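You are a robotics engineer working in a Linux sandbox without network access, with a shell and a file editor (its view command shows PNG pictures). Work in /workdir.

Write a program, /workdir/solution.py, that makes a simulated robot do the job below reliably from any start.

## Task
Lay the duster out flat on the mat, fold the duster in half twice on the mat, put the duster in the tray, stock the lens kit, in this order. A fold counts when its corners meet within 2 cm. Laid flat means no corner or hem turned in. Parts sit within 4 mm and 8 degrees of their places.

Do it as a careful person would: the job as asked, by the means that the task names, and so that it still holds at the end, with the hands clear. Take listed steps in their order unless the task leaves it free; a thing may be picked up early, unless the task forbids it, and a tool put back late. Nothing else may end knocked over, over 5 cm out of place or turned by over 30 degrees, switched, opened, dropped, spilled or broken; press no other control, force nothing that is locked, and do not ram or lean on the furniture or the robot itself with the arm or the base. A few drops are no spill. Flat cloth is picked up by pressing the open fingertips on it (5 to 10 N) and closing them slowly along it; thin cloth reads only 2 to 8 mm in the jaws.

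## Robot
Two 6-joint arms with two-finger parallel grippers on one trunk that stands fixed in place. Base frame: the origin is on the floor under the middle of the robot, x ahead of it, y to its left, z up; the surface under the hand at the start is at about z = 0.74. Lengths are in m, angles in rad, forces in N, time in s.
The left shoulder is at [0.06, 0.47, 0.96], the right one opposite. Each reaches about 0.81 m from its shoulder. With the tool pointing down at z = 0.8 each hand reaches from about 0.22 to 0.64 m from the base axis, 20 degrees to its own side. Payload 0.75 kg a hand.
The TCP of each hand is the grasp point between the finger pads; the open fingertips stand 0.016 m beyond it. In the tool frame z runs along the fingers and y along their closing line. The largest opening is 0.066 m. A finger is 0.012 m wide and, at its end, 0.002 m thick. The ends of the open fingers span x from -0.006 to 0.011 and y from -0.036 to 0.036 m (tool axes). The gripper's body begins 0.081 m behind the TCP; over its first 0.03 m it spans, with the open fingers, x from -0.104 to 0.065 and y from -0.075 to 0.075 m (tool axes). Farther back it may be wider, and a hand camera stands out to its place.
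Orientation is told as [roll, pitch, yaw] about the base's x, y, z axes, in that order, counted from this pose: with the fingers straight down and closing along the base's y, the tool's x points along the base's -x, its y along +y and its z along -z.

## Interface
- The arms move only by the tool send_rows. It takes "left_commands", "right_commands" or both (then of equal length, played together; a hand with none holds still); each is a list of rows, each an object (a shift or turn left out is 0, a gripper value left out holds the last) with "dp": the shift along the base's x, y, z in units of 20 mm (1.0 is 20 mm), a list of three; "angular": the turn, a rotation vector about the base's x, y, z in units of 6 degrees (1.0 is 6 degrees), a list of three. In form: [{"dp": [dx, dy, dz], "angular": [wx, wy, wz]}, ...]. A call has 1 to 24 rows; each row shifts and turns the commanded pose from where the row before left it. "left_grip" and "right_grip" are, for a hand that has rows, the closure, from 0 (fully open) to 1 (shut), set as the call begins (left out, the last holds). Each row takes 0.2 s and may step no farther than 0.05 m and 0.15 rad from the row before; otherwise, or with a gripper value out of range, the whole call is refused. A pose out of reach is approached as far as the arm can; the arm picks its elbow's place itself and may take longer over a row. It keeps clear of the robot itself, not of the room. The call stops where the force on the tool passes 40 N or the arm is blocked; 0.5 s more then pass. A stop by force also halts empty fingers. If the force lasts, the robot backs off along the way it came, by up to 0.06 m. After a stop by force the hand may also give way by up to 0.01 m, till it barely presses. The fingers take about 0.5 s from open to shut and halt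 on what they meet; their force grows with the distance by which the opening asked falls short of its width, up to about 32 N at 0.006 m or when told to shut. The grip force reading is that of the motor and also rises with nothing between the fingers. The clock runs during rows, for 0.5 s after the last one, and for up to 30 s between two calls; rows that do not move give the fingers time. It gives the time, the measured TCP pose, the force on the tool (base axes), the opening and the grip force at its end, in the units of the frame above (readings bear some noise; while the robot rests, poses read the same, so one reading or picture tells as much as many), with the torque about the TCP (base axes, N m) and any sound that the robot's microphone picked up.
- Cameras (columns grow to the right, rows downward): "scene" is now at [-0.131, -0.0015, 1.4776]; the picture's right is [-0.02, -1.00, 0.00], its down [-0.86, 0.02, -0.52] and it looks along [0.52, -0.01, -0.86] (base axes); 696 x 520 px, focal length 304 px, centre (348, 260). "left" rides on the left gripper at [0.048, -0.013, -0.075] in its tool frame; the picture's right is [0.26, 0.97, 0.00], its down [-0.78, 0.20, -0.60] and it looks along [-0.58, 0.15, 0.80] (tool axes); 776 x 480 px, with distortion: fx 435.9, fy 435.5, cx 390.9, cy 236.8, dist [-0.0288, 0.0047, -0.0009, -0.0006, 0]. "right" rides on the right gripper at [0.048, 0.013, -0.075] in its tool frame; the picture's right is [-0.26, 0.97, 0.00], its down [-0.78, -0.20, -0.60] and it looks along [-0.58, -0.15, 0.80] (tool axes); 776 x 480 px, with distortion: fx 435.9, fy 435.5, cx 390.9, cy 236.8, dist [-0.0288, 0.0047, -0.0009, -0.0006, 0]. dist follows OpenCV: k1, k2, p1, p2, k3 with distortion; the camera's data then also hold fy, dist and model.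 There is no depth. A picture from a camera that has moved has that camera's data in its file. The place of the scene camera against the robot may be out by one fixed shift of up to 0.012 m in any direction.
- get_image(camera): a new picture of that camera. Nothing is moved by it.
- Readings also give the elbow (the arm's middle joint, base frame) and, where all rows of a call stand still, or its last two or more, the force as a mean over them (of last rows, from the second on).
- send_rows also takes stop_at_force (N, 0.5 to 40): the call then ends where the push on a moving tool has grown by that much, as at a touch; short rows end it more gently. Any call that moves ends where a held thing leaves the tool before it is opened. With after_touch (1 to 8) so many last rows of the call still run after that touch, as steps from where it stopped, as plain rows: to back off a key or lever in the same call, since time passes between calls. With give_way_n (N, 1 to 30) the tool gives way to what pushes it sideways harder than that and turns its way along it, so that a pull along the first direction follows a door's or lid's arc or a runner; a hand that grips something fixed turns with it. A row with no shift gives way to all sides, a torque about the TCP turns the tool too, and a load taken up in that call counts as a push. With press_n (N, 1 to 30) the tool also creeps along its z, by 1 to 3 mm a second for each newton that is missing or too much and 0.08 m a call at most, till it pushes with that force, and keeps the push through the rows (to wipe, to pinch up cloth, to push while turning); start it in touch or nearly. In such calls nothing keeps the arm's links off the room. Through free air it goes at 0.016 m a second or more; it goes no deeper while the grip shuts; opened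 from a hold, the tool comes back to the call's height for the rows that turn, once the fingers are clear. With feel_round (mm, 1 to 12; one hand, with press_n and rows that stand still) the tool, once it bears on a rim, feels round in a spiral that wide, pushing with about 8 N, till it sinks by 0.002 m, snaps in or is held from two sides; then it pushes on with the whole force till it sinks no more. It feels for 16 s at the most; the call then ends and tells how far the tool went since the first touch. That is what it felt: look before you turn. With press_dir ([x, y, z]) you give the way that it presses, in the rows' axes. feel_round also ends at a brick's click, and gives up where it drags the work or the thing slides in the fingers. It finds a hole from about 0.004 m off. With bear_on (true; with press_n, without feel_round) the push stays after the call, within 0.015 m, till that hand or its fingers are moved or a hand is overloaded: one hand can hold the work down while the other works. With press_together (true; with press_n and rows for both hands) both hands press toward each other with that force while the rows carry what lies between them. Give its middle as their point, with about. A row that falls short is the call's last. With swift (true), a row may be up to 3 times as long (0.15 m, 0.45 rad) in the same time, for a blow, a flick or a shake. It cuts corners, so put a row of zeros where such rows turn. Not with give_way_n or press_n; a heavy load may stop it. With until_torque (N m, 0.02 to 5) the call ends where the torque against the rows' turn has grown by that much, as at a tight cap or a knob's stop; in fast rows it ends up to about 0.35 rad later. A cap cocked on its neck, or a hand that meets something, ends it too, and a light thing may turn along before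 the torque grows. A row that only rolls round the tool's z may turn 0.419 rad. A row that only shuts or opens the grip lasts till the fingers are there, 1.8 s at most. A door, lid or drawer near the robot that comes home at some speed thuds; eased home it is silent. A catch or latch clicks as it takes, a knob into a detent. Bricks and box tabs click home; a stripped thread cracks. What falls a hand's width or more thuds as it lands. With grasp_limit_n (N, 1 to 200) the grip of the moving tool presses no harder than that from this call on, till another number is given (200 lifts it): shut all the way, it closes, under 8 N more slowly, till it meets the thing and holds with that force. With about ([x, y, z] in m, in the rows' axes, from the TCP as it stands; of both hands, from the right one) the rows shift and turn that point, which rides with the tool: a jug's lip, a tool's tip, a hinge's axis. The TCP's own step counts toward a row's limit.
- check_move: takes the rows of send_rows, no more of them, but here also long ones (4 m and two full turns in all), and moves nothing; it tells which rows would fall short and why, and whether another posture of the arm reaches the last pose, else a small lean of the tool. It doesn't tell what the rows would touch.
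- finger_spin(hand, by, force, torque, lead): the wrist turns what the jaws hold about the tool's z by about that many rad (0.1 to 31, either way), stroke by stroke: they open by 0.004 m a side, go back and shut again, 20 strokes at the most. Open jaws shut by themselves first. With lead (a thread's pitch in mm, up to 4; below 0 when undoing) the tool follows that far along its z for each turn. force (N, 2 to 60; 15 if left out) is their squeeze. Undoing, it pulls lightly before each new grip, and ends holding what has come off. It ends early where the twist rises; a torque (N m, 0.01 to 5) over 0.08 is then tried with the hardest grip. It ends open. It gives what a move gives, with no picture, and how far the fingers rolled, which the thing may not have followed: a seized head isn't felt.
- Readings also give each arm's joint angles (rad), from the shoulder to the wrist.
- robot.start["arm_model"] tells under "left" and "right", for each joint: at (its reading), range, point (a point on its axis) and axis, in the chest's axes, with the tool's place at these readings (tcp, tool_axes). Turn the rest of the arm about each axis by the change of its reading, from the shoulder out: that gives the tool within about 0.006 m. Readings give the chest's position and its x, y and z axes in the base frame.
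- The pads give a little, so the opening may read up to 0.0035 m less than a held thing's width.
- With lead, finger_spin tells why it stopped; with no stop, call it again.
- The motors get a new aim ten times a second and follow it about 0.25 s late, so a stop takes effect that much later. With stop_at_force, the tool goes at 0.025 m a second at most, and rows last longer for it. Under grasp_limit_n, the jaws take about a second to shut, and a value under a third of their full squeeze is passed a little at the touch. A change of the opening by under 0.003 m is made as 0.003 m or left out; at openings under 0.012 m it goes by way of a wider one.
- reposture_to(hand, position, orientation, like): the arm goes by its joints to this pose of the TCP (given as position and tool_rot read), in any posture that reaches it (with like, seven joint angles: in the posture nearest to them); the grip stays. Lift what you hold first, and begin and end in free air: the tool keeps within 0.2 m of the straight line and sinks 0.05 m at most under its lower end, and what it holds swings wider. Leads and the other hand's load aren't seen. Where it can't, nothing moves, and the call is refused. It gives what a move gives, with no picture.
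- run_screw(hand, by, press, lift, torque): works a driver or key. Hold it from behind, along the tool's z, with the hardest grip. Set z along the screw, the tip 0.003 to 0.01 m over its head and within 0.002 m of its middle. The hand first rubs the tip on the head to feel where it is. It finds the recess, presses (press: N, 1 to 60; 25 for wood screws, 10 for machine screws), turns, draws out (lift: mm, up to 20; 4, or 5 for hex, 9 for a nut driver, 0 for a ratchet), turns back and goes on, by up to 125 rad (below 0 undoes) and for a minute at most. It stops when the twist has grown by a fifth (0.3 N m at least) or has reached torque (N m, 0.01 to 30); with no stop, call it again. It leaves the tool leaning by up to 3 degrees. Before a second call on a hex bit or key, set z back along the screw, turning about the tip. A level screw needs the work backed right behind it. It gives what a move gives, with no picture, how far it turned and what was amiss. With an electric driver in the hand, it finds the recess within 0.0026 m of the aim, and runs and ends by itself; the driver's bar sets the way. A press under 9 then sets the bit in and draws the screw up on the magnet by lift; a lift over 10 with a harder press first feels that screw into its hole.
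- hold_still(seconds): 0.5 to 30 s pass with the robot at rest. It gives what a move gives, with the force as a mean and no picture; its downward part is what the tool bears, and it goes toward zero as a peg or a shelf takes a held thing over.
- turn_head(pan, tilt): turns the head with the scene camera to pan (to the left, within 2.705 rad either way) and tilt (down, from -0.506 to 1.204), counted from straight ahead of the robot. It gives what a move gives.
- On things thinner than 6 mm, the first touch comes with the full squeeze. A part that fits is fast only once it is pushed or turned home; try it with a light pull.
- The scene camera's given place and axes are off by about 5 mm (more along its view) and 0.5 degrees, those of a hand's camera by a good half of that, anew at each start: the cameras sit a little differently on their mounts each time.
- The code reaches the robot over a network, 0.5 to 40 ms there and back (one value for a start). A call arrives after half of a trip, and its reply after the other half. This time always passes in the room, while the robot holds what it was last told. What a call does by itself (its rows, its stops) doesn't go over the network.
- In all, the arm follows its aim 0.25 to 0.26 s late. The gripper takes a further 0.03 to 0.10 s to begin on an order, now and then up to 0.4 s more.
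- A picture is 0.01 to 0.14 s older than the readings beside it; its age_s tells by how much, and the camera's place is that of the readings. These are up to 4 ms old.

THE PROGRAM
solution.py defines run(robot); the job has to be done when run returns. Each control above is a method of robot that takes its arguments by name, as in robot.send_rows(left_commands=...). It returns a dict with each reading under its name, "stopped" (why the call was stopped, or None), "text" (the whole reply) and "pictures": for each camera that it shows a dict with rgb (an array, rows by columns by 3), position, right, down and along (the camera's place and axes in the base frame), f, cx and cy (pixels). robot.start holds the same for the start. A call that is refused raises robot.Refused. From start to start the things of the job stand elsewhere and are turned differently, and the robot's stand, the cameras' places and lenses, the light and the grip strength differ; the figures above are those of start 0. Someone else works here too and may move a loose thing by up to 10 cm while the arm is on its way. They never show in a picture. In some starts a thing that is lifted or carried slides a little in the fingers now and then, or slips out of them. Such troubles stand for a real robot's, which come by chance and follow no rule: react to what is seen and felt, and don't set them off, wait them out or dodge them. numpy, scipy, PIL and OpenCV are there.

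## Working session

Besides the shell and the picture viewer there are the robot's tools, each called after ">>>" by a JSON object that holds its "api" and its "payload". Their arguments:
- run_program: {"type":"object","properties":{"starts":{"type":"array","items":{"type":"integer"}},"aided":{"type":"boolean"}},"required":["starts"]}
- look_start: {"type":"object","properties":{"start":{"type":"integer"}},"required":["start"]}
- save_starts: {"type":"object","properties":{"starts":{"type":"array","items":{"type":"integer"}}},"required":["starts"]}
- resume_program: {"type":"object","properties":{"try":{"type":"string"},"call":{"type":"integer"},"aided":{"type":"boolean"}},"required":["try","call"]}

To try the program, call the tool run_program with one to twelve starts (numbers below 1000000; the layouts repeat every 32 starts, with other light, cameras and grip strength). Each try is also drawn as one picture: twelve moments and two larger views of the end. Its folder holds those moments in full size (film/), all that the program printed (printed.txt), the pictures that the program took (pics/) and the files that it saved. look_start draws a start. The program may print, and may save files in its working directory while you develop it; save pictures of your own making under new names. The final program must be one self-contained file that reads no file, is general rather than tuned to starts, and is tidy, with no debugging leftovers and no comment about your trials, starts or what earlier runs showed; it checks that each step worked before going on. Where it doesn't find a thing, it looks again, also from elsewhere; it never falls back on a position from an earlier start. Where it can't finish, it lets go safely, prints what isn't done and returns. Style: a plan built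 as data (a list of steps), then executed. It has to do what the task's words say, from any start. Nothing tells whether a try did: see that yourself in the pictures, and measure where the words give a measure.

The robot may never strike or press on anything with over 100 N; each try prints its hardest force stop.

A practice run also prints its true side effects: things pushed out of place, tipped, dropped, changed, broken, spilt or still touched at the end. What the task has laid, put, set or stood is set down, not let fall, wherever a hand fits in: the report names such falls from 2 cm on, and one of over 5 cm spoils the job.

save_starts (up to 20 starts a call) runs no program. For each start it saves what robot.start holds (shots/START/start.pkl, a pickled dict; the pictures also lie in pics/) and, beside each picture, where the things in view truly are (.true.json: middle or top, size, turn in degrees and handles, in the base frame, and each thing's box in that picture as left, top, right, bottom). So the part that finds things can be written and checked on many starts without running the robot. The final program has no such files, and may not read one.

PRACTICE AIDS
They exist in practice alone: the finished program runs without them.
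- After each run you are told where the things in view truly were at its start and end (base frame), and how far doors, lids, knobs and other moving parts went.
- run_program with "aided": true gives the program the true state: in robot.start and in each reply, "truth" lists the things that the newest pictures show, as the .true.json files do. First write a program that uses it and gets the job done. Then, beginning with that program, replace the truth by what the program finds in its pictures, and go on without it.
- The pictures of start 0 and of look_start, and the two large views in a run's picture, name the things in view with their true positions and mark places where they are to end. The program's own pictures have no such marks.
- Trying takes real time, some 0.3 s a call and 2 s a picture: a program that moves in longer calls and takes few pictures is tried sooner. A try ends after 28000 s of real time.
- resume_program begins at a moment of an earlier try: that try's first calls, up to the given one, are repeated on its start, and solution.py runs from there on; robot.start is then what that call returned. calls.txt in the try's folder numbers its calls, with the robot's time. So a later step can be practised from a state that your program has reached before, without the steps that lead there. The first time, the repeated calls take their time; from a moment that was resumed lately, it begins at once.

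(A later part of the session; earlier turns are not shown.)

```bash
cd /workdir; cat src/30_arms.py src/40_pinch.py
```

```text
# ---------------------------------------------------------------- the robot

class Rig:
    """Moves the arms and takes pictures, correcting both by what calibrate found."""

    def __init__(self, robot):
        self.robot, self.state = robot, robot.start
        self.errors = {camera: np.zeros(9) for camera in ("scene", *HANDS)}
        self.random = np.random.default_rng(0)
        self.backdrop = None
        self.trail = dict.fromkeys(HANDS, 1)  # 1 where held cloth leaves the jaws towards the heading yaw, else -1

    def reading(self, hand):
        axes = Rotation.from_euler("xyz", self.state[hand + "_tool_rot"]).as_matrix() @ FINGERS_DOWN
        return np.array(self.state[hand + "_position"]), axes

    def corrected(self, hand, p, axes, sign=1):
        twist = sign * posture(hand, p, axes)[1] @ self.errors[hand][:6]
        return p + twist[3:], turn(twist[:3]) @ axes

    def tool(self, hand):
        return self.corrected(hand, *self.reading(hand))

    def tips(self, hand):
        p, axes = self.tool(hand)
        return p + FINGERTIP * axes[:, 2]

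    def pose(self, hand):
        p, axes = self.tool(hand)
        lean = np.degrees(np.arccos(np.clip(-axes[2, 2], -1, 1))) * towards(heading(axes[:, 2]))
        yaw, ahead = heading((leaning(*lean).T @ axes)[:, 1]) - 90, bearing(hand, p)
        return np.r_[p, ahead + wrap(yaw - ahead), lean]

    def width(self, hand):
        return self.state[hand + "_width"]

    def force(self, hand):
        return np.array(self.state[hand + "_contact_force"])

    def shot(self, camera):
        """An uncorrected view, and a function that corrects it for given errors."""
        view = View.of(self.robot.get_image(camera=camera)["pictures"][camera])
        if camera == "scene":
            return view, lambda errors: view.moved(errors[:6], view.position)
        p, axes = self.reading(camera)
        twists = posture(camera, p, axes)[1]
        return view, lambda errors: view.moved(
            twists @ errors[:6] + np.r_[0, 0, 0, axes @ errors[6:]], p)

    def look(self, camera):
        return self.shot(camera)[1](self.errors[camera])

    def send(self, rows, grip=None, **options):
        """Play rows of (shift, turn) for each hand; grip gives openings. True if all were played."""
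        for hand, opening in (grip or {}).items():
            options[hand + "_grip"] = 1 - opening / FULL_OPENING
        for first in range(0, max(map(len, rows.values())), 24):
            commands = {hand + "_commands": [{"dp": list(shift / 0.02), "angular": list(np.degrees(spin) / 6)}
                                             for shift, spin in steps[first:first + 24]]
                        for hand, steps in rows.items()}
            self.state = self.robot.send_rows(**commands, **options)
            show(self, rows)  #D
            if self.state["stopped"] or "short by" in self.state["text"]:
                return False
        return True

    def shift(self, shifts, step=0.02, rows=1, **options):
        rows = max(rows, *(int(np.ceil(norm(shift) / step)) for shift in shifts.values()))
        return self.send({hand: [(np.asarray(shift, float) / rows, np.zeros(3))] * rows
                          for hand, shift in shifts.items()}, **options)

    def stay(self, hands, rows=1, **options):
        return self.shift({hand: np.zeros(3) for hand in hands}, rows=rows, **options)

    def rows_through(self, paths):
        rows = {}
        for hand, poses in paths.items():
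            stations = [self.reading(hand)] + [self.corrected(hand, pose[:3], tool_axes(*pose[3:]), -1) for pose in poses]
            rows[hand] = [(b[0] - a[0], turn_between(a[1], b[1])) for a, b in zip(stations, stations[1:])]
        split = {hand: [] for hand in rows}
        for together in zip(*rows.values()):
            parts = 1 + int(max(max(norm(shift) / 0.049, norm(spin) / 0.145) for shift, spin in together))
            for hand, (shift, spin) in zip(rows, together):
                split[hand] += [(shift / parts, spin / parts)] * parts
        return split

    def move(self, paths, step=0.04, exact=False, **options):
        """Take each hand through its poses (one, or as many as the other's), leaning it where reach needs that."""
        paths = {hand: np.vstack([self.pose(hand), path]) for hand, path in paths.items()}
        for hand, path in paths.items():
            ahead = np.full(len(path), path[1, 3]) if exact else bearing(hand, path.T)
            path[:, 3] = ahead + wrap(path[:, 3] - ahead)
        dense = {hand: [] for hand in paths}
        for leg in range(1, max(map(len, paths.values()))):
            count = 1 + int(max(max(norm(change[:3]) / step, norm(change[3:]) / 6)
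                                for change in (path[leg] - path[leg - 1] for path in paths.values())))
            for hand, path in paths.items():
                dense[hand] += [pose if exact else within_reach(hand, pose)
                                for pose in np.linspace(*path[leg - 1:leg + 1], count + 1)[1:]]
        for _ in range(5):
            if self.send(self.rows_through(dense), **options):
                return True
            done = np.argmin(sum(norm((np.array(poses) - self.pose(hand)) * POSE_SCALE, axis=1)
                                 for hand, poses in dense.items()))
            dense = {hand: poses[done + 2:] for hand, poses in dense.items()}
            if "left the tool" not in (self.state["stopped"] or "left the tool") or not any(dense.values()):
                break
        return False

    def settle(self, poses, within=0.0015, exact=False, **options):
        """Repeat a short move till the soft joints have really got there, or what lies below holds the hand up."""
        poses = {hand: np.array(pose if exact else within_reach(hand, pose)) for hand, pose in poses.items()}
        for attempt in range(4):
            for hand, pose in poses.items():
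                if attempt and self.force(hand)[2] > 12:
                    pose[2] = max(pose[2], self.pose(hand)[2])
            misses = [self.pose(hand) - pose for hand, pose in poses.items()]
            if all(norm(miss[:3]) < within and norm(miss[3:]) < 500 * within for miss in misses):
                break
            self.move(poses, step=0.02, exact=exact, **options)

    def miss(self, hand, pose):
        """The turn and the shift that would take a hand to a pose."""
        p, axes = self.tool(hand)
        return np.r_[turn_between(axes, tool_axes(*pose[3:])), pose[:3] - p]

    def swoop(self, fixes, drop, deeper=0.0, **options):
        """Back off with every joint and come straight down again, moved by a fix, so that the joints stick as before."""
        rows = {}
        for hand, fix in fixes.items():
            twists = posture(hand, *self.reading(hand))[1]
            rates = np.linalg.solve(twists, np.r_[0, 0, 0, UP])
            way = np.where(np.abs(rates) > 0.5, np.sign(rates), [-1, 1, 1, 1, 1, 1])
            up = np.r_[0, 0, 0, UP] * drop
            aside = twists @ (way * np.radians([1.2, 0.8, 0.8, 3, 3, 3]))
            aside[5] = 0.006
            steps = [up, aside] + [(fix - aside) / 2] * 2 + [-up / 3] * round(3 + 3 * deeper / drop)
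            rows[hand] = [(step[3:], step[:3]) for step in steps]
        return self.send(rows, **options)

    def rise(self, hands, z):
        self.shift({hand: UP * max(0.0, z - self.pose(hand)[2]) for hand in hands}, step=0.03)

    def park(self, hands=HANDS):
        away = [hand for hand in hands if norm(self.pose(hand)[:3] - PARKED[hand][:3]) > 0.04]
        if away:
            self.move({hand: [np.r_[self.pose(hand)[:2], max(self.pose(hand)[2], 0.93), self.pose(hand)[3:]],
                              PARKED[hand]] for hand in away})

    def calibrate(self, shots, mat):
        """Refine the errors of joints and cameras, and the mat's place, by views of the mat's border."""
        joints = np.r_[np.radians([0.5, 0.5, 0.5, 2, 2, 3]), [0.0005] * 3]
        spread = np.r_[np.radians([0.5] * 3), [0.01] * 6, joints, joints]
        cameras = ("scene", *HANDS)
        known = np.array([self.errors[camera] for camera in cameras])
        seen = [(cameras.index(camera), correct, mat_border(view.rgb)) for camera, view, correct in shots]

        def misfit(x):
            errors = known + (x[2:] * spread).reshape(3, 9)
            return np.concatenate([off_border(correct(errors[i]), pixels, mat + x[:2] / 100) * 0.2
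                                   for i, correct, pixels in seen if len(pixels) > 20] + [x[2:] * 0.5])

        x = least_squares(misfit, np.zeros(29), loss="soft_l1", f_scale=0.5).x
        self.errors = dict(zip(cameras, known + (x[2:] * spread).reshape(3, 9)))
        log("calibrated", mat + x[:2] / 100, [(c, np.degrees(e[:6]).round(2).tolist(), (e[6:] * 1000).round(1).tolist()) if c != "scene" else (np.degrees(e[:3]).round(2).tolist(), (e[3:6] * 1000).round(1).tolist()) for c, e in self.errors.items()], "rms px", np.sqrt(np.mean(misfit(x)[:-27] ** 2)) * 5, [len(s[2]) for s in seen])  #D
        return mat + x[:2] / 100


SURVEY = [
    {"left": (-0.08, 0.17, 0.97, -55, 0, 0), "right": (-0.17, -0.24, 0.97, 50, 6, 8)},
    {"left": (0.02, 0.20, 0.88, -115, 0, 0), "right": (-0.13, -0.20, 0.88, 5, 20, 2)},
    {"left": (0.0, 0.07, 0.88, 15, 10, 3), "right": (-0.15, -0.22, 0.88, 95, 0, 15)},
]


def survey(rig):
    """Find the mat, and calibrate the arms and cameras on it. Returns its centre."""
    rig.move({hand: PARKED[hand] for hand in HANDS}, grip=dict.fromkeys(HANDS, FULL_OPENING))
    for pan, tilt in [(0.22, 0.9), (0.0, 1.0), (0.45, 0.9)]:
        rig.state = rig.robot.turn_head(pan=pan, tilt=tilt)
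        shots = [("scene", *rig.shot("scene"))]
        table = shots[0][1].from_above([0.5, 0.2], 0.45, 0.002)
        places = table.places(pixels_of(mat_mask(table.rgb)))
        if len(places) and np.all(np.abs(np.ptp(places, axis=0) - 2 * MAT_HALF) < 0.06):
            break
    else:
        raise Failed("the mat was not found")
    mat, rig.backdrop = (places.min(0) + places.max(0)) / 2, shots[0][1].rgb
    fingers = {hand: [] for hand in HANDS}
    for poses in SURVEY:
        rig.move({hand: np.add(pose, [*mat, 0, 0, 0, 0]) for hand, pose in poses.items()})
        rig.stay(HANDS)
        for hand in HANDS:
            shots.append((hand, *rig.shot(hand)))
            fingers[hand].append(shots[-1][1].in_frame(*rig.reading(hand)))
    for hand in HANDS:
        rig.errors[hand][6:] = camera_offset(fingers[hand])
    log("OFFSETS", [rig.errors[hand][6:] * 1000 for hand in HANDS])  #D
    return rig.calibrate(shots, mat)


# ---------------------------------------------------------------- taking hold of cloth

PRESS = {"press_n": 7, "press_dir": [0, 0, -1]}
FIRM_PRESS = {**PRESS, "press_n": 14, "bear_on": True}
PINCH_OPENING = 0.05


def wrist_for(hand, point, pleat, leeway, least_tilt=0, margin=0.015):
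    """(cost, yaw, tilt) of the best way to pinch up a pleat of that heading at a point, or None."""
    ahead = bearing(hand, point)
    options = []
    for off in range(-leeway, leeway + 1, 5 if leeway < 30 else 10):
        for yaw in (ahead + wrap(pleat + off - ahead), ahead + wrap(pleat + off + 180 - ahead)):
            if abs(yaw - ahead) > 115:
                continue
            for tilt in range(least_tilt, 42, 3):
                if all(reachable(hand, tips_at(point + side * margin * towards(ahead), z, yaw, tilt))
                       for side, z in [(1, TABLE), (-1, TABLE), (0, TABLE + 0.06)]):
                    options.append((abs(off) + 0.3 * tilt + 0.1 * abs(yaw - ahead), yaw, tilt))
                    break
    return min(options, default=None)


def roll_of(rig, hand):
    return np.degrees(np.arcsin(rig.tool(hand)[1][2, 1]))


def lopsided(rig, hand):
    """Where the table bears on the open fingers: 1 at one fingertip, -1 at the other, 0 at both alike."""
    force = rig.force(hand)
    torque = rig.state[hand + "_wrist_torque"] - np.cross(lowest_edge(rig.tool(hand)[1]), force)
    return torque[:2] @ towards(rig.pose(hand)[3]) / (max(force[2], 8) * rig.width(hand) / 2)


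def press_level(rig, hands):
    """Press the open fingertips on the table, and roll each hand till both of them bear."""
    rig.stay(hands, rows=5, **FIRM_PRESS)
    still, steps, before = np.zeros(3), dict.fromkeys(hands, np.radians(1.1)), dict.fromkeys(hands, 0)
    for _ in range(8):
        sides = {hand: lopsided(rig, hand) for hand in hands}
        log("level", [(hand[0], round(roll_of(rig, hand), 2), round(sides[hand], 2), rig.force(hand)[2], (rig.tips(hand) * 1000).round(1).tolist()) for hand in hands])  #D
        uneven = [hand for hand in hands if abs(sides[hand]) > 0.45]
        if not uneven:
            break
        rows = {}
        for hand in uneven:
            steps[hand] *= 0.6 if sides[hand] * before[hand] < 0 else 1
            before[hand] = np.clip(sides[hand], -1, 1)
            rows[hand] = [(still, at(towards(rig.pose(hand)[3]), 0) * steps[hand] * before[hand]), (still, still)]
        rig.send(rows, **FIRM_PRESS)


@dataclass
class Hold:
    """Where to pinch: at a tip of the cloth, in a pleat of that heading.

    With an offset the outer fingertip stands that far from the tip; without, the jaws close across the tip.
    """
    tip: Tip
    pleat: float
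    offset: np.ndarray = None

    @classmethod
    def across(cls, tip):
        return cls(tip, heading(tip.outward))

    def wrist(self, hand):
        if self.offset is None:
            return wrist_for(hand, self.tip.point - 0.02 * self.tip.outward, self.pleat, 50)
        return wrist_for(hand, self.tip.point + self.offset - 0.01 * self.tip.outward, self.pleat, 20, 15)


def viewpoint(point, z, yaw, tilt, aside=0.0):
    """A pose from which the hand's camera sees a point between the open fingers."""
    pose = tips_at(point, z, yaw, tilt)
    pose[:3] = at(point, z) - tool_axes(*pose[3:]) @ [-0.028, aside, 0.095]
    return pose


def height_of(views, point):
    """The height of the cloth's border, which the first view shows over a point of the table."""
    masks = [duster_mask(view.rgb) for view in views]
    pixel = views[0].project(at(point, TABLE))
    steps = np.linspace(-0.012, 0.012, 25)
    square = np.array([(x, y, 0) for x in steps for y in steps])

    def mismatch(z):
        points = views[0].on_plane(pixel, z) + square
        one, other = (sample(mask, view.project(points)) for mask, view in zip(masks, views))
        return np.mean(one != other) + 0.3 * (z - TABLE)

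    return min(TABLE + np.arange(0, 0.05, 0.002), key=mismatch)


def pinch_spot(views, hold, yaw, opening):
    """Where to close the jaws, from two close views of the tip; None if it is not there."""
    def cloth_at(z, around, radius):
        chart = views[0].from_above(around, 0.08, 0.0005, z)
        mask = opened(duster_mask(chart.rgb), 5)
        places = chart.places(pixels_of(mask))
        return chart, mask, places[norm(places - around, axis=1) < radius]

    _, _, cloth = cloth_at(TABLE, hold.tip.point, 0.035 if hold.offset is not None else 0.05)
    if len(cloth) < 50:
        save("p", views[0].rgb, text="none")  #D
        return None
    seen = cloth[np.argmax(cloth @ hold.tip.outward)]
    z = height_of(views, seen)
    end = views[0].on_plane(views[0].project(at(seen, TABLE)), z)[:2]
    chart, mask, cloth = cloth_at(z, end, 0.025)
    across, steps = towards(yaw + 90), np.arange(-0.05, 0.0501, 0.001)
    if hold.offset is not None:
        spot = end + hold.offset - across * np.sign(across @ hold.tip.outward) * opening / 2
    else:
        inward = unit(cloth.mean(0) - end)
        for depth in np.arange(0.014, 0.029, 0.002):
            covered = steps[sample(mask, chart.pixels(end + depth * inward + steps[:, None] * across))]
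            if len(covered) > 1000 * opening + 3:
                break
        if len(covered) == 0:
            return None
        slack = max(0, (np.ptp(covered) - opening) / 2 - 0.003)
        middle = (covered[0] + covered[-1]) / 2
        spot = end + depth * inward + across * (middle - np.clip(middle, -slack, slack))
    save("p", chart.rgb, chart.pixels(np.array([hold.tip.point, end, spot + across * opening / 2, spot - across * opening / 2])), f"z{(z - TABLE) * 1000:.0f} {off_corner(at(end, z))}")  #D
    return spot


def holding(rig, hand):
    return 0.0002 < rig.width(hand) < 0.025 and rig.state[hand + "_grip_force"] > 1.5


def touch_down(rig, spots, wrists, opening, within, aim=None):
    """Press the fingertips on the spots, after rehearsing the way in the air; land again where they miss.

    within gives each hand's leeway along its heading and along its jaws.  After each landing, aim may tell a better spot.
    """
    hover = 0.016
    poses = {hand: tips_at(spot, TABLE + hover, *wrists[hand]) for hand, spot in spots.items()}
    rig.move({hand: [pose + np.r_[height * UP, 0, 0, 0] for height in (0.03, 0.004)] for hand, pose in poses.items()},
             step=0.03, grip=dict.fromkeys(spots, opening))
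    for _ in range(2):
        rig.swoop({hand: rig.miss(hand, pose) for hand, pose in poses.items()}, 0.015)
    fixes, drop, deeper = {hand: rig.miss(hand, pose) * 0.7 for hand, pose in poses.items()}, 0.015, hover
    for attempt in range(8):
        rig.swoop(fixes, drop, deeper)
        rig.stay(fixes, rows=4, **PRESS)
        if aim:
            poses = {hand: tips_at(aim(hand), TABLE + hover, *wrists[hand]) for hand in fixes}
        misses = {hand: rig.miss(hand, poses[hand]) * [1, 1, 1, 1, 1, 0] for hand in fixes}
        log("TOUCH", *[(h, (m[3:5] * 1000).round(1).tolist(), np.degrees(m[:3]).round(1).tolist(), rig.force(h)) for h, m in misses.items()])  #D
        fixes = {hand: miss * (0.8 if attempt else 1) for hand, miss in misses.items() if np.any(
            np.abs(miss[3:5] @ towards(wrists[hand][0] + np.array([0, 90]))) > np.multiply(within[hand], 1 + 0.1 * attempt))}
        drop, deeper = 0.021, 0.0
        if not fixes:
            break


def shut_on(rig, hands):
    """Close the pressed fingertips along the cloth. Returns the hands that missed, lifted clear."""
    for hand in hands: hp(rig, hand)  #D
    for _ in range(2):
        if rig.stay(hands, grip=dict.fromkeys(hands, 0), grasp_limit_n=30, **PRESS) and all(
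                rig.width(hand) < 0.01 for hand in hands):
            break
    for hand in hands: log("CLOSED", _calls[0], hand, rig.width(hand), rig.state[hand + "_grip_force"])  #D
    rig.shift(dict.fromkeys(hands, 0.014 * UP), step=0.002, grip=dict.fromkeys(hands, 0), grasp_limit_n=200)
    for hand in hands: hp(rig, hand); log("SHUT", _calls[0], hand, rig.width(hand), rig.state[hand + "_grip_force"], rig.tips(hand), rig.force(hand)[2], own())  #D
    missed = [hand for hand in hands if not holding(rig, hand)]
    if missed:
        rig.shift(dict.fromkeys(missed, 0.03 * UP))
    return missed


def close_on(rig, spots, wrists, opening, lift=0.055):
    """Press the fingertips on the spots, close them along the cloth and lift. Returns the hands that missed."""
    poses = {hand: tips_at(spot, TABLE + 0.009, *wrists[hand]) for hand, spot in spots.items()}
    rig.move({hand: [pose + np.r_[height * UP, 0, 0, 0] for height in (0.04, 0.012)] for hand, pose in poses.items()},
             step=0.02, grip=dict.fromkeys(spots, opening))
    rig.settle(poses, 0.002)
    press_level(rig, spots)
    for _ in range(3):
        if rig.stay(spots, grip=dict.fromkeys(spots, 0), grasp_limit_n=30, **PRESS) and all(
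                rig.width(hand) < 0.006 for hand in spots):
            break
    rig.shift({hand: lift * UP for hand in spots}, grip=dict.fromkeys(spots, 0), grasp_limit_n=200)
    for hand in spots: log("PINCH", hand, opening, wrists[hand], rig.width(hand), off_corner(rig.tips(hand)))  #D
    return [hand for hand in spots if not holding(rig, hand)]


def pinch(rig, holds):
    """Pinch up the cloth at each given hand's hold. True if every hand has it."""
    wrists = {hand: hold.wrist(hand)[1:] for hand, hold in holds.items()}
    waiting, opening = list(holds), PINCH_OPENING
    for hand, hold in holds.items():
        rig.trail[hand] = -np.sign(hold.tip.outward @ towards(wrists[hand][0]))
    rig.rise(waiting, 0.86)
    for attempt in range(3):
        views = {hand: [] for hand in waiting}
        for aside in (0.03, 0.0):
            poses = {hand: viewpoint(holds[hand].tip.point, TABLE, *wrists[hand], aside * SIDE_OF[hand])
                     for hand in waiting}
            if aside and not attempt:
                poses = {hand: [np.r_[pose[:2], 0.88, pose[3:]], pose] for hand, pose in poses.items()}
            rig.move(poses, grip=dict.fromkeys(waiting, FULL_OPENING))
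            for hand in waiting:
                views[hand].insert(0, rig.look(hand))
        spots = {hand: pinch_spot(views[hand], holds[hand], wrists[hand][0], opening) for hand in waiting}
        if any(spot is None for spot in spots.values()):
            return False
        waiting = close_on(rig, spots, wrists, opening)
        if not waiting:
            return True
        opening = min(FULL_OPENING, opening + 0.008)
    return False


def let_go(rig, hands, opening=0.03):
    rig.stay(hands, grip=dict.fromkeys(hands, opening))
    rig.rise(hands, 0.86)


def set_down(rig, hands):
    rig.move({hand: rig.pose(hand) - np.r_[max(0, rig.tips(hand)[2] - TABLE - 0.02) * UP, 0, 0, 0] for hand in hands})
    let_go(rig, hands)


def span(rig):
    return norm(rig.tips("left") - rig.tips("right"))


def stretch(rig, most):
    """Part the hands till the cloth is taut, or to the given width."""
    apart = unit(rig.tips("left") - rig.tips("right"))
    for _ in range(4):
        before = span(rig)
        if before > most - 0.004 or not all(holding(rig, hand) for hand in HANDS):
            break
        way = apart * (most + 0.006 - before) / 2
        rig.shift({"left": way, "right": -way}, step=0.004, stop_at_force=5)
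        log("stretch", before, span(rig))  #D
        if span(rig) < before + 0.004:
            break


def stroke_wrist(hand, start, end):
    farthest = max(start, end, key=lambda p: norm(p - SHOULDER[hand][:2]))
    return wrist_for(hand, farthest, bearing(hand, farthest), 0, 2, margin=0.002)


def share_in_reach(hand, start, shift):
    """How much of a stroke along the table a hand can make."""
    return next((share for share in np.arange(1, 0, -0.025) if stroke_wrist(hand, start, start + share * shift)), 0)


def drag(rig, strokes, wrists=None, opening=0):
    """Press the fingertips of each hand on the cloth at a start and slide it along the table to an end."""
    wrists = wrists or {hand: stroke_wrist(hand, *stroke)[1:] for hand, stroke in strokes.items()}
    rig.move({hand: [tips_at(start, TABLE + height, *wrists[hand]) for height in (0.05, 0.018)]
              for hand, (start, _) in strokes.items()}, grip=dict.fromkeys(strokes, opening))
    rig.settle({hand: tips_at(start, TABLE + 0.01, *wrists[hand]) for hand, (start, _) in strokes.items()}, 0.004)
    rig.stay(strokes, rows=6, **PRESS)
    begun = {hand: rig.tips(hand)[:2] for hand in strokes}
    ordered = dict(begun)
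    pieces = 1 + int(max(norm(end - start) for start, end in strokes.values()) / 0.03)
    for piece in range(1, pieces + 4):
        ways = {hand: begun[hand] + (end - start) * min(1, piece / pieces) - rig.tips(hand)[:2]
                for hand, (start, end) in strokes.items()}
        if piece > pieces and max(ways[hand] @ unit(end - start) for hand, (start, end) in strokes.items()) < 0.002:
            break
        rig.shift({hand: at(way, 0) for hand, way in ways.items()}, step=0.007, **PRESS)
        ordered = {hand: ordered[hand] + ways[hand] for hand in strokes}
    log("SLID", [((end - start) * 1000, (rig.tips(hand)[:2] - begun[hand]) * 1000, (ordered[hand] - begun[hand]) * 1000) for hand, (start, end) in strokes.items()])  #D
    still = np.zeros(3)
    rig.send({hand: [(at(rig.tips(hand)[:2] - ordered[hand], 0) / 3, still)] * 3 + [(0.016 * UP, still)] * 3
              for hand in strokes})
    log("LIFTED", [(rig.tips(hand) - at(begun[hand], TABLE)) * 1000 for hand in strokes])  #D
```

```bash
cd /workdir; cat src/50_spread.py
```

```text
# ---------------------------------------------------------------- spreading the duster

DIAGONAL = 0.355


def duster_outline(rig, mat, note=""):
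    """The duster's outline on the table, as the scene camera sees it."""
    view = rig.look("scene")
    chart = view.from_above(mat, 0.33, 0.0015, TABLE + 0.002)
    mask = largest(opened(duster_mask(chart.rgb), 3))
    if mask.sum() < 500:
        raise Failed("the duster is not in sight")
    outline = outline_of(chart, mask)
    vp(view, chart, f"{note} A={area_of(outline):.4f}", [tip.point for tip in tips_of(outline)])  #D
    return outline


def area_of(outline):
    return cv2.contourArea(outline.astype(np.float32))


def hanging_cloth(rig, camera, top):
    """A view, and the pixels in it of the cloth that hangs below top."""
    view = rig.look(camera)
    mask = yellower_than_walls(view.rgb)
    if camera == "scene":
        mask &= ~(yellower_than_walls(rig.backdrop) & (cv2.absdiff(view.rgb, rig.backdrop).max(2) < 30))
        frame = view.project([top + [0, y, z] for y, z in [(-0.27, 0.02), (0.27, 0.02), (0.27, -0.52), (-0.27, -0.52)]])
        mask &= cv2.fillConvexPoly(np.zeros(mask.shape), frame.round().astype(np.int32), 1) > 0
    return view, pixels_of(largest(opened(mask, 3)))


def upright(view, pixels, point, axis):
    """The places of pixels in the upright plane through a point that is square to the base's x (0) or y (1)."""
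    rays = view.rays(pixels)
    return view.position + rays * (point[axis] - view.position[axis]) / rays[:, [axis]]


def hanging_shape(rig):
    """How far the duster hangs below the hands, and the area that it spans."""
    top = (rig.tips("left") + rig.tips("right")) / 2
    view, pixels = hanging_cloth(rig, "scene", top)
    if len(pixels) < 50:
        return SIDE, 0.0
    points = upright(view, pixels, top, 0)
    area = area_of(cv2.convexHull(points[:, 1:].astype(np.float32)))
    save("s", view.rgb[0:360, 170:530], [view.project(c) - [170, 0] for c in own()], f"D={top[2] - points[:, 2].min():.3f} A={area:.3f} {[off_corner(rig.tips(h)) for h in HANDS]}"); log("HANG", top, own() - top, span(rig), [(rig.width(h), rig.state[h + "_grip_force"]) for h in HANDS])  #D
    return np.clip(top[2] - points[:, 2].min(), 0.15, 0.33), area


def hands_holding(rig):
    return [hand for hand in HANDS if holding(rig, hand)]


def near_edge(mat):
    return mat[0] - MAT_HALF[0] - 0.025


def in_the_open(mat, point):
    """Whether a place is clear of the tray and of the table's edge."""
    return point[1] > mat[1] - MAT_HALF[1] - 0.012 and point[0] > near_edge(mat) + 0.01


def take_an_end(rig, mat, outline):
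    """Pinch any end of the duster, or else its middle, with the hand that gets there best."""
    options = [(tip.angle + Hold.across(tip).wrist(hand)[0] + 120 * rig.random.random(), hand, tip)
               for tip in tips_of(outline, bluntest=160) for hand in HANDS
               if in_the_open(mat, tip.point - [0.015, 0.03]) and Hold.across(tip).wrist(hand)]
    if options:
        _, hand, tip = min(options, key=lambda option: option[0])
        pinch(rig, {hand: Hold.across(tip)})
        return
    middle = max(grid_round(outline.mean(0), [0.06, 0.06], [0.01, 0.01]),
                 key=lambda p: cv2.pointPolygonTest(outline.astype(np.float32), p.tolist(), True))
    for hand in HANDS:
        wrist = wrist_for(hand, middle, bearing(hand, middle), 20)
        if wrist:
            close_on(rig, {hand: middle}, {hand: wrist[1:]}, PINCH_OPENING)
            return
    raise Failed("the duster is out of reach")


def dangle(rig, mat, hand, roll):
    """Let the duster hang from one raised hand, leaving its jaws that far round from the top."""
    top = np.array([0.39, 0.08 if hand == "left" else np.clip(mat[1] - 0.2, -0.08, -0.04), 1.40])
    ahead, now = bearing(hand, top), rig.pose(hand)
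    raised = tips_at(top, top[2], ahead - SIDE_OF[hand] * roll + 90 * (1 - rig.trail[hand]), 72, ahead)
    rig.move({hand: [np.r_[now[:2], max(now[2], 1.05), now[3:]], raised]})
    rig.stay([hand], rows=8)


def level_at(hand, point, back=0.0):
    """The pose with level fingers that point across the table, their tips that far short of a point."""
    yaw = -90 * SIDE_OF[hand]
    return np.r_[point - (back + FINGERTIP) * at(towards(yaw), 0), yaw, 90 * towards(yaw)]


def lowest_of(points):
    return points[points[:, 2] < points[:, 2].min() + 0.003].mean(0)


def lean_of(points, tip, above):
    """How far the middle of the hanging cloth lies beside its tip, that far above it."""
    band = points[(np.abs(points[:, 2] - tip[2] - above) < 0.003) & (norm(points - tip, axis=1) < above + 0.04)]
    return np.clip((band.min(0) + band.max(0)) / 2 - tip, -0.012, 0.012) * [1, 1, 0] if len(band) else np.zeros(3)


def lowest_corner(rig, hand, top, above):
    """Where to take the cloth that hangs from top, that far above its lowest tip; None if it is not seen."""
    scene, frontal = hanging_cloth(rig, "scene", top)
    if len(frontal) < 100:
        return None
    tip, sights = lowest_of(upright(scene, frontal, top, 0)), []
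    save("s", scene.rgb[0:360, 170:530], [scene.project(c) - [170, 0] for c in [tip, *own()[np.argsort(own()[:, 2])[:1]]]], f"D={top[2] - tip[2]:.3f} {[off_corner(top)]}")  #D
    for back, lower, aside in [(0.15, 0.05, 0.0), (0.09, 0.02, 0.03), (0.09, 0.02, -0.03)]:
        rig.move({hand: level_at(hand, at(tip + [aside, 0, 0], max(tip[2] - lower, 0.92)), back)}, grip={hand: FULL_OPENING})
        view, pixels = hanging_cloth(rig, hand, top)
        if len(pixels) < 200:
            save("a", view.rgb, text="none")  #D
            return None
        tip = lowest_of(upright(view, pixels, tip, 1))
        save("a", view.rgb, [view.project(tip), view.project(own()[own()[:, 2].argmin()])] if len(own()) else [], f"{hand[0]} {off_corner(tip)}")  #D
        sights.append((view.position, unit(tip - view.position)))
        tip[1] = lowest_of(upright(scene, frontal, tip, 0))[1]
    (one, from_one), (two, from_two) = sights[1:]
    ranges, gap = np.linalg.lstsq(np.c_[from_one, -from_two], two - one, rcond=None)[:2]
    crossing = two + ranges[1] * from_two
    log("TIP", "scene", (own()[own()[:, 2].argmin()] - tip) * 1000, "hand", (own()[own()[:, 2].argmin()] - crossing) * 1000, np.sqrt(gap.sum()) * 1000, norm(frontal - scene.project(crossing), axis=1).min())  #D
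    if gap.sum() < 0.005 ** 2 and norm(frontal - scene.project(crossing), axis=1).min() < 5 and norm(crossing - tip) < 0.07:
        tip = crossing
    sideways = upright(view, pixels, tip, 1)
    tip = lowest_of(sideways)
    return tip + above * UP + lean_of(sideways, tip, above) + lean_of(upright(scene, frontal, tip, 0), tip, above)


def take_lowest_corner(rig, mat, holder):
    """Dangle the duster and take its lowest tip, which is a corner, with the other hand. True if both hold it."""
    taker = HANDS[holder == "left"]
    rig.trail[taker] = 1
    for roll, above in [(90, 0.02), (125, 0.025), (70, 0.03), (150, 0.035)]:
        dangle(rig, mat, holder, roll)
        if not holding(rig, holder):
            break
        spot = lowest_corner(rig, taker, rig.tips(holder), above)
        if spot is not None:
            rig.settle({taker: level_at(taker, spot, 0.05)}, 0.004)
            rig.move({taker: level_at(taker, spot, -0.014)}, step=0.015)
            rig.settle({taker: level_at(taker, spot, -0.014)}, 0.004)
            rig.stay([taker], grip={taker: 0}, grasp_limit_n=200)
            rig.stay([taker], rows=2)
            hp(rig, taker, "air"); log("AIR", taker, rig.width(taker), rig.state[taker + "_grip_force"], off_corner(rig.tips(taker)), (own()[off_corner(rig.tips(taker))[0]] - rig.tips(taker)) if len(own()) else None, span(rig))  #D
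            if holding(rig, taker) and (rig.width(taker) > 0.001 or not holding(rig, holder)):
                return holding(rig, holder)
            rig.stay([taker], grip={taker: FULL_OPENING})
            rig.move({taker: level_at(taker, spot, 0.2)})
    return False


def hand_over(rig, mat, holder):
    """Pass the duster on by its lowest corner, unless the hands then hold it by a whole diagonal."""
    if not take_lowest_corner(rig, mat, holder):
        if hands_holding(rig) == [holder]:
            rig.park([HANDS[holder == "left"]])
            put_down(rig, mat, holder)
    elif span(rig) < DIAGONAL:
        hold_abreast(rig, mat, 0.9 * span(rig))
        rig.stay([holder], grip={holder: FULL_OPENING})
        rig.shift({holder: np.array([0, 0.06 * SIDE_OF[holder], 0.04])})


def put_down(rig, mat, hand):
    """Lower the duster from one hand onto the middle of the mat."""
    place = np.array([mat[0] - 0.08, min(mat[1], 0.12) if hand == "right" else mat[1]])
    yaw = bearing(hand, place)
    rig.move({hand: [tips_at(place + [0.04, 0], 1.2, yaw, 30), tips_at(place, TABLE + 0.04, yaw, 15)]})
    let_go(rig, [hand], FULL_OPENING)


def abreast(rig, y, width, x, z, tilt, lean=None):
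    """Poses for the hands on a line across the table, the right one at y."""
    places = {"left": (x, y + width), "right": (x, y)}
    return {hand: tips_at(p, z, -87 * SIDE_OF[hand] * rig.trail[hand], tilt, bearing(hand, p) if lean is None else lean)
            for hand, p in places.items()}


def hold_abreast(rig, mat, width):
    hung = abreast(rig, min(mat[1] - 0.14, 0.06), width, mat[0] - 0.04, 1.17, 35)
    lift = np.r_[max(0, 0.88 - min(rig.pose(hand)[2] for hand in HANDS)) * UP, 0, 0, 0]
    rig.move({hand: [rig.pose(hand) + lift, hung[hand]] for hand in HANDS})
    rig.move(hung)


def right_reach(y, distance):
    """How far ahead a place at y is when it has that distance from the right shoulder."""
    return SHOULDER["right"][0] + np.sqrt(distance ** 2 - (y - SHOULDER["right"][1]) ** 2)


def lay(rig, y, width, depth, touch, ending):
    """Let the hanging cloth touch down at x = touch, and trail it towards the robot through the last stations.

    Where the right hand falls far short of that, the cloth is swung out. True if both hands still hold it.
    """
    reached, hung = min(touch, right_reach(y, 0.755)), TABLE + depth
    log("LAY", width, depth, y, reached, touch)  #D
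    if touch - reached > 0.08:
        parts = [([(reached - 0.14, hung + 0.04, 68)], 0.025),
                 ([(reached, hung + 0.025, 68), (reached, hung - 0.022, 68)], 0.048), (ending, 0.025)]
    else:
        parts = [([(reached, hung + 0.04, 35)], 0.025), ([(reached - 0.06, hung - 0.03, 35), *ending], 0.025)]
    for stations, step in parts:
        poses = [abreast(rig, y, width, *station) for station in stations]
        rig.move({hand: [pose[hand] for pose in poses] for hand in HANDS}, step=step)
        if len(hands_holding(rig)) < 2:
            return False
        if step > 0.03: sv2(rig, "swung"); log("SWUNG", own())  #D
    return True


def take_next_corner(rig, mat, width, depth):
    """Lay down the triangle that hangs from a diagonal, and take its apex with the left hand."""
    y = np.clip(max(mat[1] - 0.15, 0.03), mat[1] - 0.18, mat[1] + 0.25 - width)
    near, rest = near_edge(mat) + 0.025, max(0.02, depth - 0.24)
    if not lay(rig, y, width, depth, near + min(depth, 0.24) + 0.08,
               [(near + 0.03, TABLE + rest + 0.03, 25), (near, TABLE + rest, 25)]):
        return
    set_down(rig, ["left"])
    rig.park(["left"])
    held, options = rig.tips("right")[:2], []
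    for tip in tips_of(duster_outline(rig, mat, "laid")):
        hem = tip.point - held
        if hem[0] > 0.08 and norm(hem) > 0.22 and Hold.across(tip).wrist("left"):
            options.append((max(0, abs(norm(hem) - SIDE + 0.015) - 0.015) * 1000
                            + 0.5 * abs(tip.angle - 90) + 0.5 * heading(hem), tip))
    log("NEXT", [(cost, tip.point, norm(tip.point - held), tip.angle, off_corner(tip.point)) for cost, tip in options])  #D
    if options:
        pinch(rig, {"left": Hold.across(min(options, key=lambda option: option[0])[1])})
    else:
        set_down(rig, ["right"])


def right_hem(mat):
    """The y at which the spread duster's right hem is clear of the tray and yet in reach."""
    return np.clip(-0.03, mat[1] - 0.188, mat[1] - 0.165)


def lay_over_edge(rig, mat, width, depth):
    """Trail the hanging cloth out till its held hem is past the table's edge, where it unfurls when let go."""
    edge = near_edge(mat)
    if not lay(rig, right_hem(mat) + 0.037, width, depth, edge + 0.40,
               [(edge + 0.03, TABLE + 0.08, 10), (edge - 0.035, TABLE + 0.06, 20, 180), (edge - 0.035, TABLE + 0.016, 30, 180)]):
        return
    rig.look("scene"); log("OVER", own())  #D
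    rig.stay(HANDS, grip=dict.fromkeys(HANDS, 0.03))
    rig.shift({hand: np.array([0.04, 0, 0.08]) for hand in HANDS})


def hem_holds(mat, outline):
    """Holds at both ends of the cleanest hem that the hands can reach, in pleats that run along it; or None."""
    tips = [tip for tip in tips_of(outline, bluntest=135) if in_the_open(mat, tip.point)]
    options = []
    for left, right in permutations(tips, 2):
        hem = left.point - right.point
        outward = towards(heading(hem) - 90)
        outward *= np.sign((left.point - outline.mean(0)) @ outward)
        beyond = (outline - left.point) @ outward
        if 0.22 < norm(hem) < 0.335 and -20 < heading(hem) < 130 and beyond.max() < 0.04 and beyond.min() < -0.1:
            sag = norm(outline - (left.point + right.point) / 2, axis=1).min()
            cost = 1000 * abs(norm(hem) - SIDE) + 0.5 * (abs(left.angle - 90) + abs(right.angle - 90)) + 500 * (beyond.max() + sag)
            options.append((cost + 0.1 * abs(heading(hem) - 90), {
                hand: Hold(Tip(tip.point, unit(outward + SIDE_OF[hand] * unit(hem)), 90), heading(hem),
                           -0.005 * outward - 0.02 * SIDE_OF[hand] * unit(hem)) for hand, tip in zip(HANDS, (left, right))}))
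    log("HEMS", [(cost, [off_corner(hold.tip.point) for hold in holds.values()], [bool(hold.wrist(hand)) for hand, hold in holds.items()]) for cost, holds in options])  #D
    return next((holds for cost, holds in sorted(options, key=lambda option: option[0])
                 if cost < 120 and all(hold.wrist(hand) for hand, hold in holds.items())), None)


def far_corners(outline):
    """The left and the right end of a far hem that lies at its full length; or None."""
    options = []
    for left, right in permutations(tips_of(outline, bluntest=125), 2):
        hem = left.point - right.point
        ahead = towards(heading(hem) - 90)
        if abs(norm(hem) - SIDE) < 0.028 and ahead[0] > 0.7 and np.max((outline - left.point) @ ahead) < 0.02:
            options.append((abs(norm(hem) - SIDE), [left.point, right.point]))
    return np.array(min(options, key=lambda option: option[0])[1]) if options else None


def lies_square(mat, outline):
    """Whether the cloth has its full width all the way from its far hem to the table's edge."""
    corners = far_corners(outline)
    if corners is None:
        return False
    along = unit(corners[0] - corners[1])
    on_table = outline[outline[:, 0] > near_edge(mat) + 0.015]
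    across, behind = ((on_table - corners[1]) @ np.c_[along, towards(heading(along) + 90)]).T
    lengths = np.array([behind[np.abs(across - side) < 0.015].max(initial=0.01) for side in (0, norm(corners[0] - corners[1]))])
    ends = corners[::-1] + lengths[:, None] * towards(heading(along) + 90)
    fill = area_of(on_table) / (lengths.mean() * SIDE)
    log("SQUARE", norm(corners[0] - corners[1]), lengths, ends, fill)  #D
    return fill > 0.95 and all(end[0] < near_edge(mat) + 0.03 or length > SIDE - 0.012 for end, length in zip(ends, lengths))


def draw_onto_mat(rig, mat):
    """Pull the duster onto the mat by its far corners: by both as far as the right hand reaches, then by turns."""
    far = mat[0] - MAT_HALF[0] + SIDE + 0.008
    goals = np.array([[far, right_hem(mat) + SIDE], [far, right_hem(mat)]])
    for _ in range(12):
        rig.park()
        corners = far_corners(duster_outline(rig, mat, "draw"))
        log("DRAW", corners is not None and goals - corners)  #D
        if corners is None or np.max(goals[:, 0] - corners[:, 0]) < 0.018:
            return
        along, lags = unit(corners[0] - corners[1]), goals - corners
        starts = corners + 0.015 * (towards(heading(along) + 90) - np.outer([1, -1], along))
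        share = share_in_reach("right", starts[1], lags[1])
        if share * lags[:, 0].min() > 0.025:
            strokes = {hand: (start, start + share * lag) for hand, start, lag in zip(HANDS, starts, lags)}
        else:
            last = np.argmax(lags[:, 0])
            outward = 1 - 2 * last
            shift = np.array([min(lags[last, 0], np.ptp(lags[:, 0]) + 0.025), outward * np.clip(outward * lags[last, 1], 0.002, 0.01)])
            share, hand = max((share_in_reach(hand, starts[last], shift), hand) for hand in HANDS)
            if share * shift[0] < 0.012:
                return
            strokes = {hand: (starts[last], starts[last] + share * shift)}
        log("STROKES", strokes)  #D
        rig.rise(strokes, 0.82)
        drag(rig, strokes)


@dataclass
class Sheet:
    """The four-sided figure that an outline follows; corners run far left, far right, near right, near left."""
    corners: np.ndarray
    gaps: np.ndarray
    waviness: float

    @classmethod
    def of(cls, outline):
        box = cv2.boxPoints(cv2.minAreaRect(outline.astype(np.float32))).astype(float)
        box = box[np.argsort(-wrap(heading((box - box.mean(0)).T) + 90))]
        corners = np.roll(box, -np.argmax(box @ [1, 1]), 0)
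        for tolerance in (0.015, 0.005):
            lines = []
            for start, end in zip(corners, np.roll(corners, -1, 0)):
                along = unit(end - start)
                s, d = ((outline - start) @ np.c_[along, along[::-1] * [-1, 1]]).T
                near = (np.abs(d) < tolerance) & (s > 0.012) & (s < norm(end - start) - 0.012)
                slope, offset = np.polyfit(s[near], d[near], 1) if near.sum() > 15 else (0, 0)
                normal = along[::-1] * [-1, 1] - slope * along
                lines.append(np.r_[normal, normal @ start + offset])
            lines = np.array(lines)
            corners = np.array([np.linalg.solve(lines[[i - 1, i], :2], lines[[i - 1, i], 2]) for i in range(4)])
        return cls(corners, np.array([norm(outline - corner, axis=1).min() for corner in corners]),
                   np.abs(outline @ lines[:, :2].T - lines[:, 2]).min(1).max())

    @property
    def sides(self):
        return norm(np.roll(self.corners, -1, 0) - self.corners, axis=1)


def sheet_seen(rig, mat, note=""):
    rig.park()
    sheet = Sheet.of(duster_outline(rig, mat, note))
    log("SHEET", note, sheet.corners, sheet.sides, sheet.gaps, sheet.waviness, [off_corner(c) for c in sheet.corners])  #D
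    return sheet


def has_shape(sheet, mat, width, depth, leeway):
    """Whether the sheet is a plain rectangle of that size on the mat."""
    return (np.all(np.abs(sheet.sides - [width, depth] * 2) < leeway) and max(sheet.gaps.max(), sheet.waviness) < 0.016
            and np.all(np.abs(sheet.corners - mat) < MAT_HALF + 0.021))


def lies_flat(rig, mat):
    return has_shape(sheet_seen(rig, mat, "flat?"), mat, SIDE, SIDE, 0.014)


def work_in_the_air(rig, mat):
    """Open out the duster between both hands, and go on as its shape allows."""
    diagonal = span(rig) > DIAGONAL
    width = span(rig) + 0.008
    hold_abreast(rig, mat, width)
    if not diagonal:
        stretch(rig, 0.275)
        width = max(width, span(rig) + 0.008)
    depth, area = hanging_shape(rig)
    if len(hands_holding(rig)) < 2:
        return
    if diagonal:
        take_next_corner(rig, mat, width, depth)
    elif area > 0.066 and depth > 0.25:
        lay_over_edge(rig, mat, width, depth)
    else:
        let_go(rig, [HANDS[rig.random.integers(2)]], FULL_OPENING)


def duster_found(rig, mat):
    """The outline of the duster on the table; if it is not there, it may cling to a shut hand."""
    for hand in HANDS:
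        try:
            return duster_outline(rig, mat, "free")
        except Failed:
            put_down(rig, mat, hand)
            rig.park()
    return duster_outline(rig, mat)


def spread(rig, mat):
    """Pass the duster from corner to corner till it hangs open, trail it out, and draw it onto the mat."""
    retakes, drawn = 0, False
    for _ in range(70):
        hands = hands_holding(rig)
        log("ROUND", rig.state["time"], _calls[0], hands, retakes)  #D
        idle = [hand for hand in HANDS if hand not in hands]
        if hands and idle and rig.width(idle[0]) < 0.01:
            rig.stay(idle, grip={idle[0]: FULL_OPENING})
        rig.park(idle)
        if len(hands) == 2:
            work_in_the_air(rig, mat)
            drawn = False
        elif hands:
            hand_over(rig, mat, hands[0])
            retakes = 0
        else:
            outline = duster_found(rig, mat)
            if not drawn and lies_square(mat, outline):
                draw_onto_mat(rig, mat)
                drawn = True
                if lies_flat(rig, mat):
                    return
            elif area_of(outline) > 0.03 and retakes < 3 and (holds := hem_holds(mat, outline)):
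                pinch(rig, holds)
                retakes += 1
            else:
                take_an_end(rig, mat, outline)
    raise Failed("the duster would not lie flat")
```

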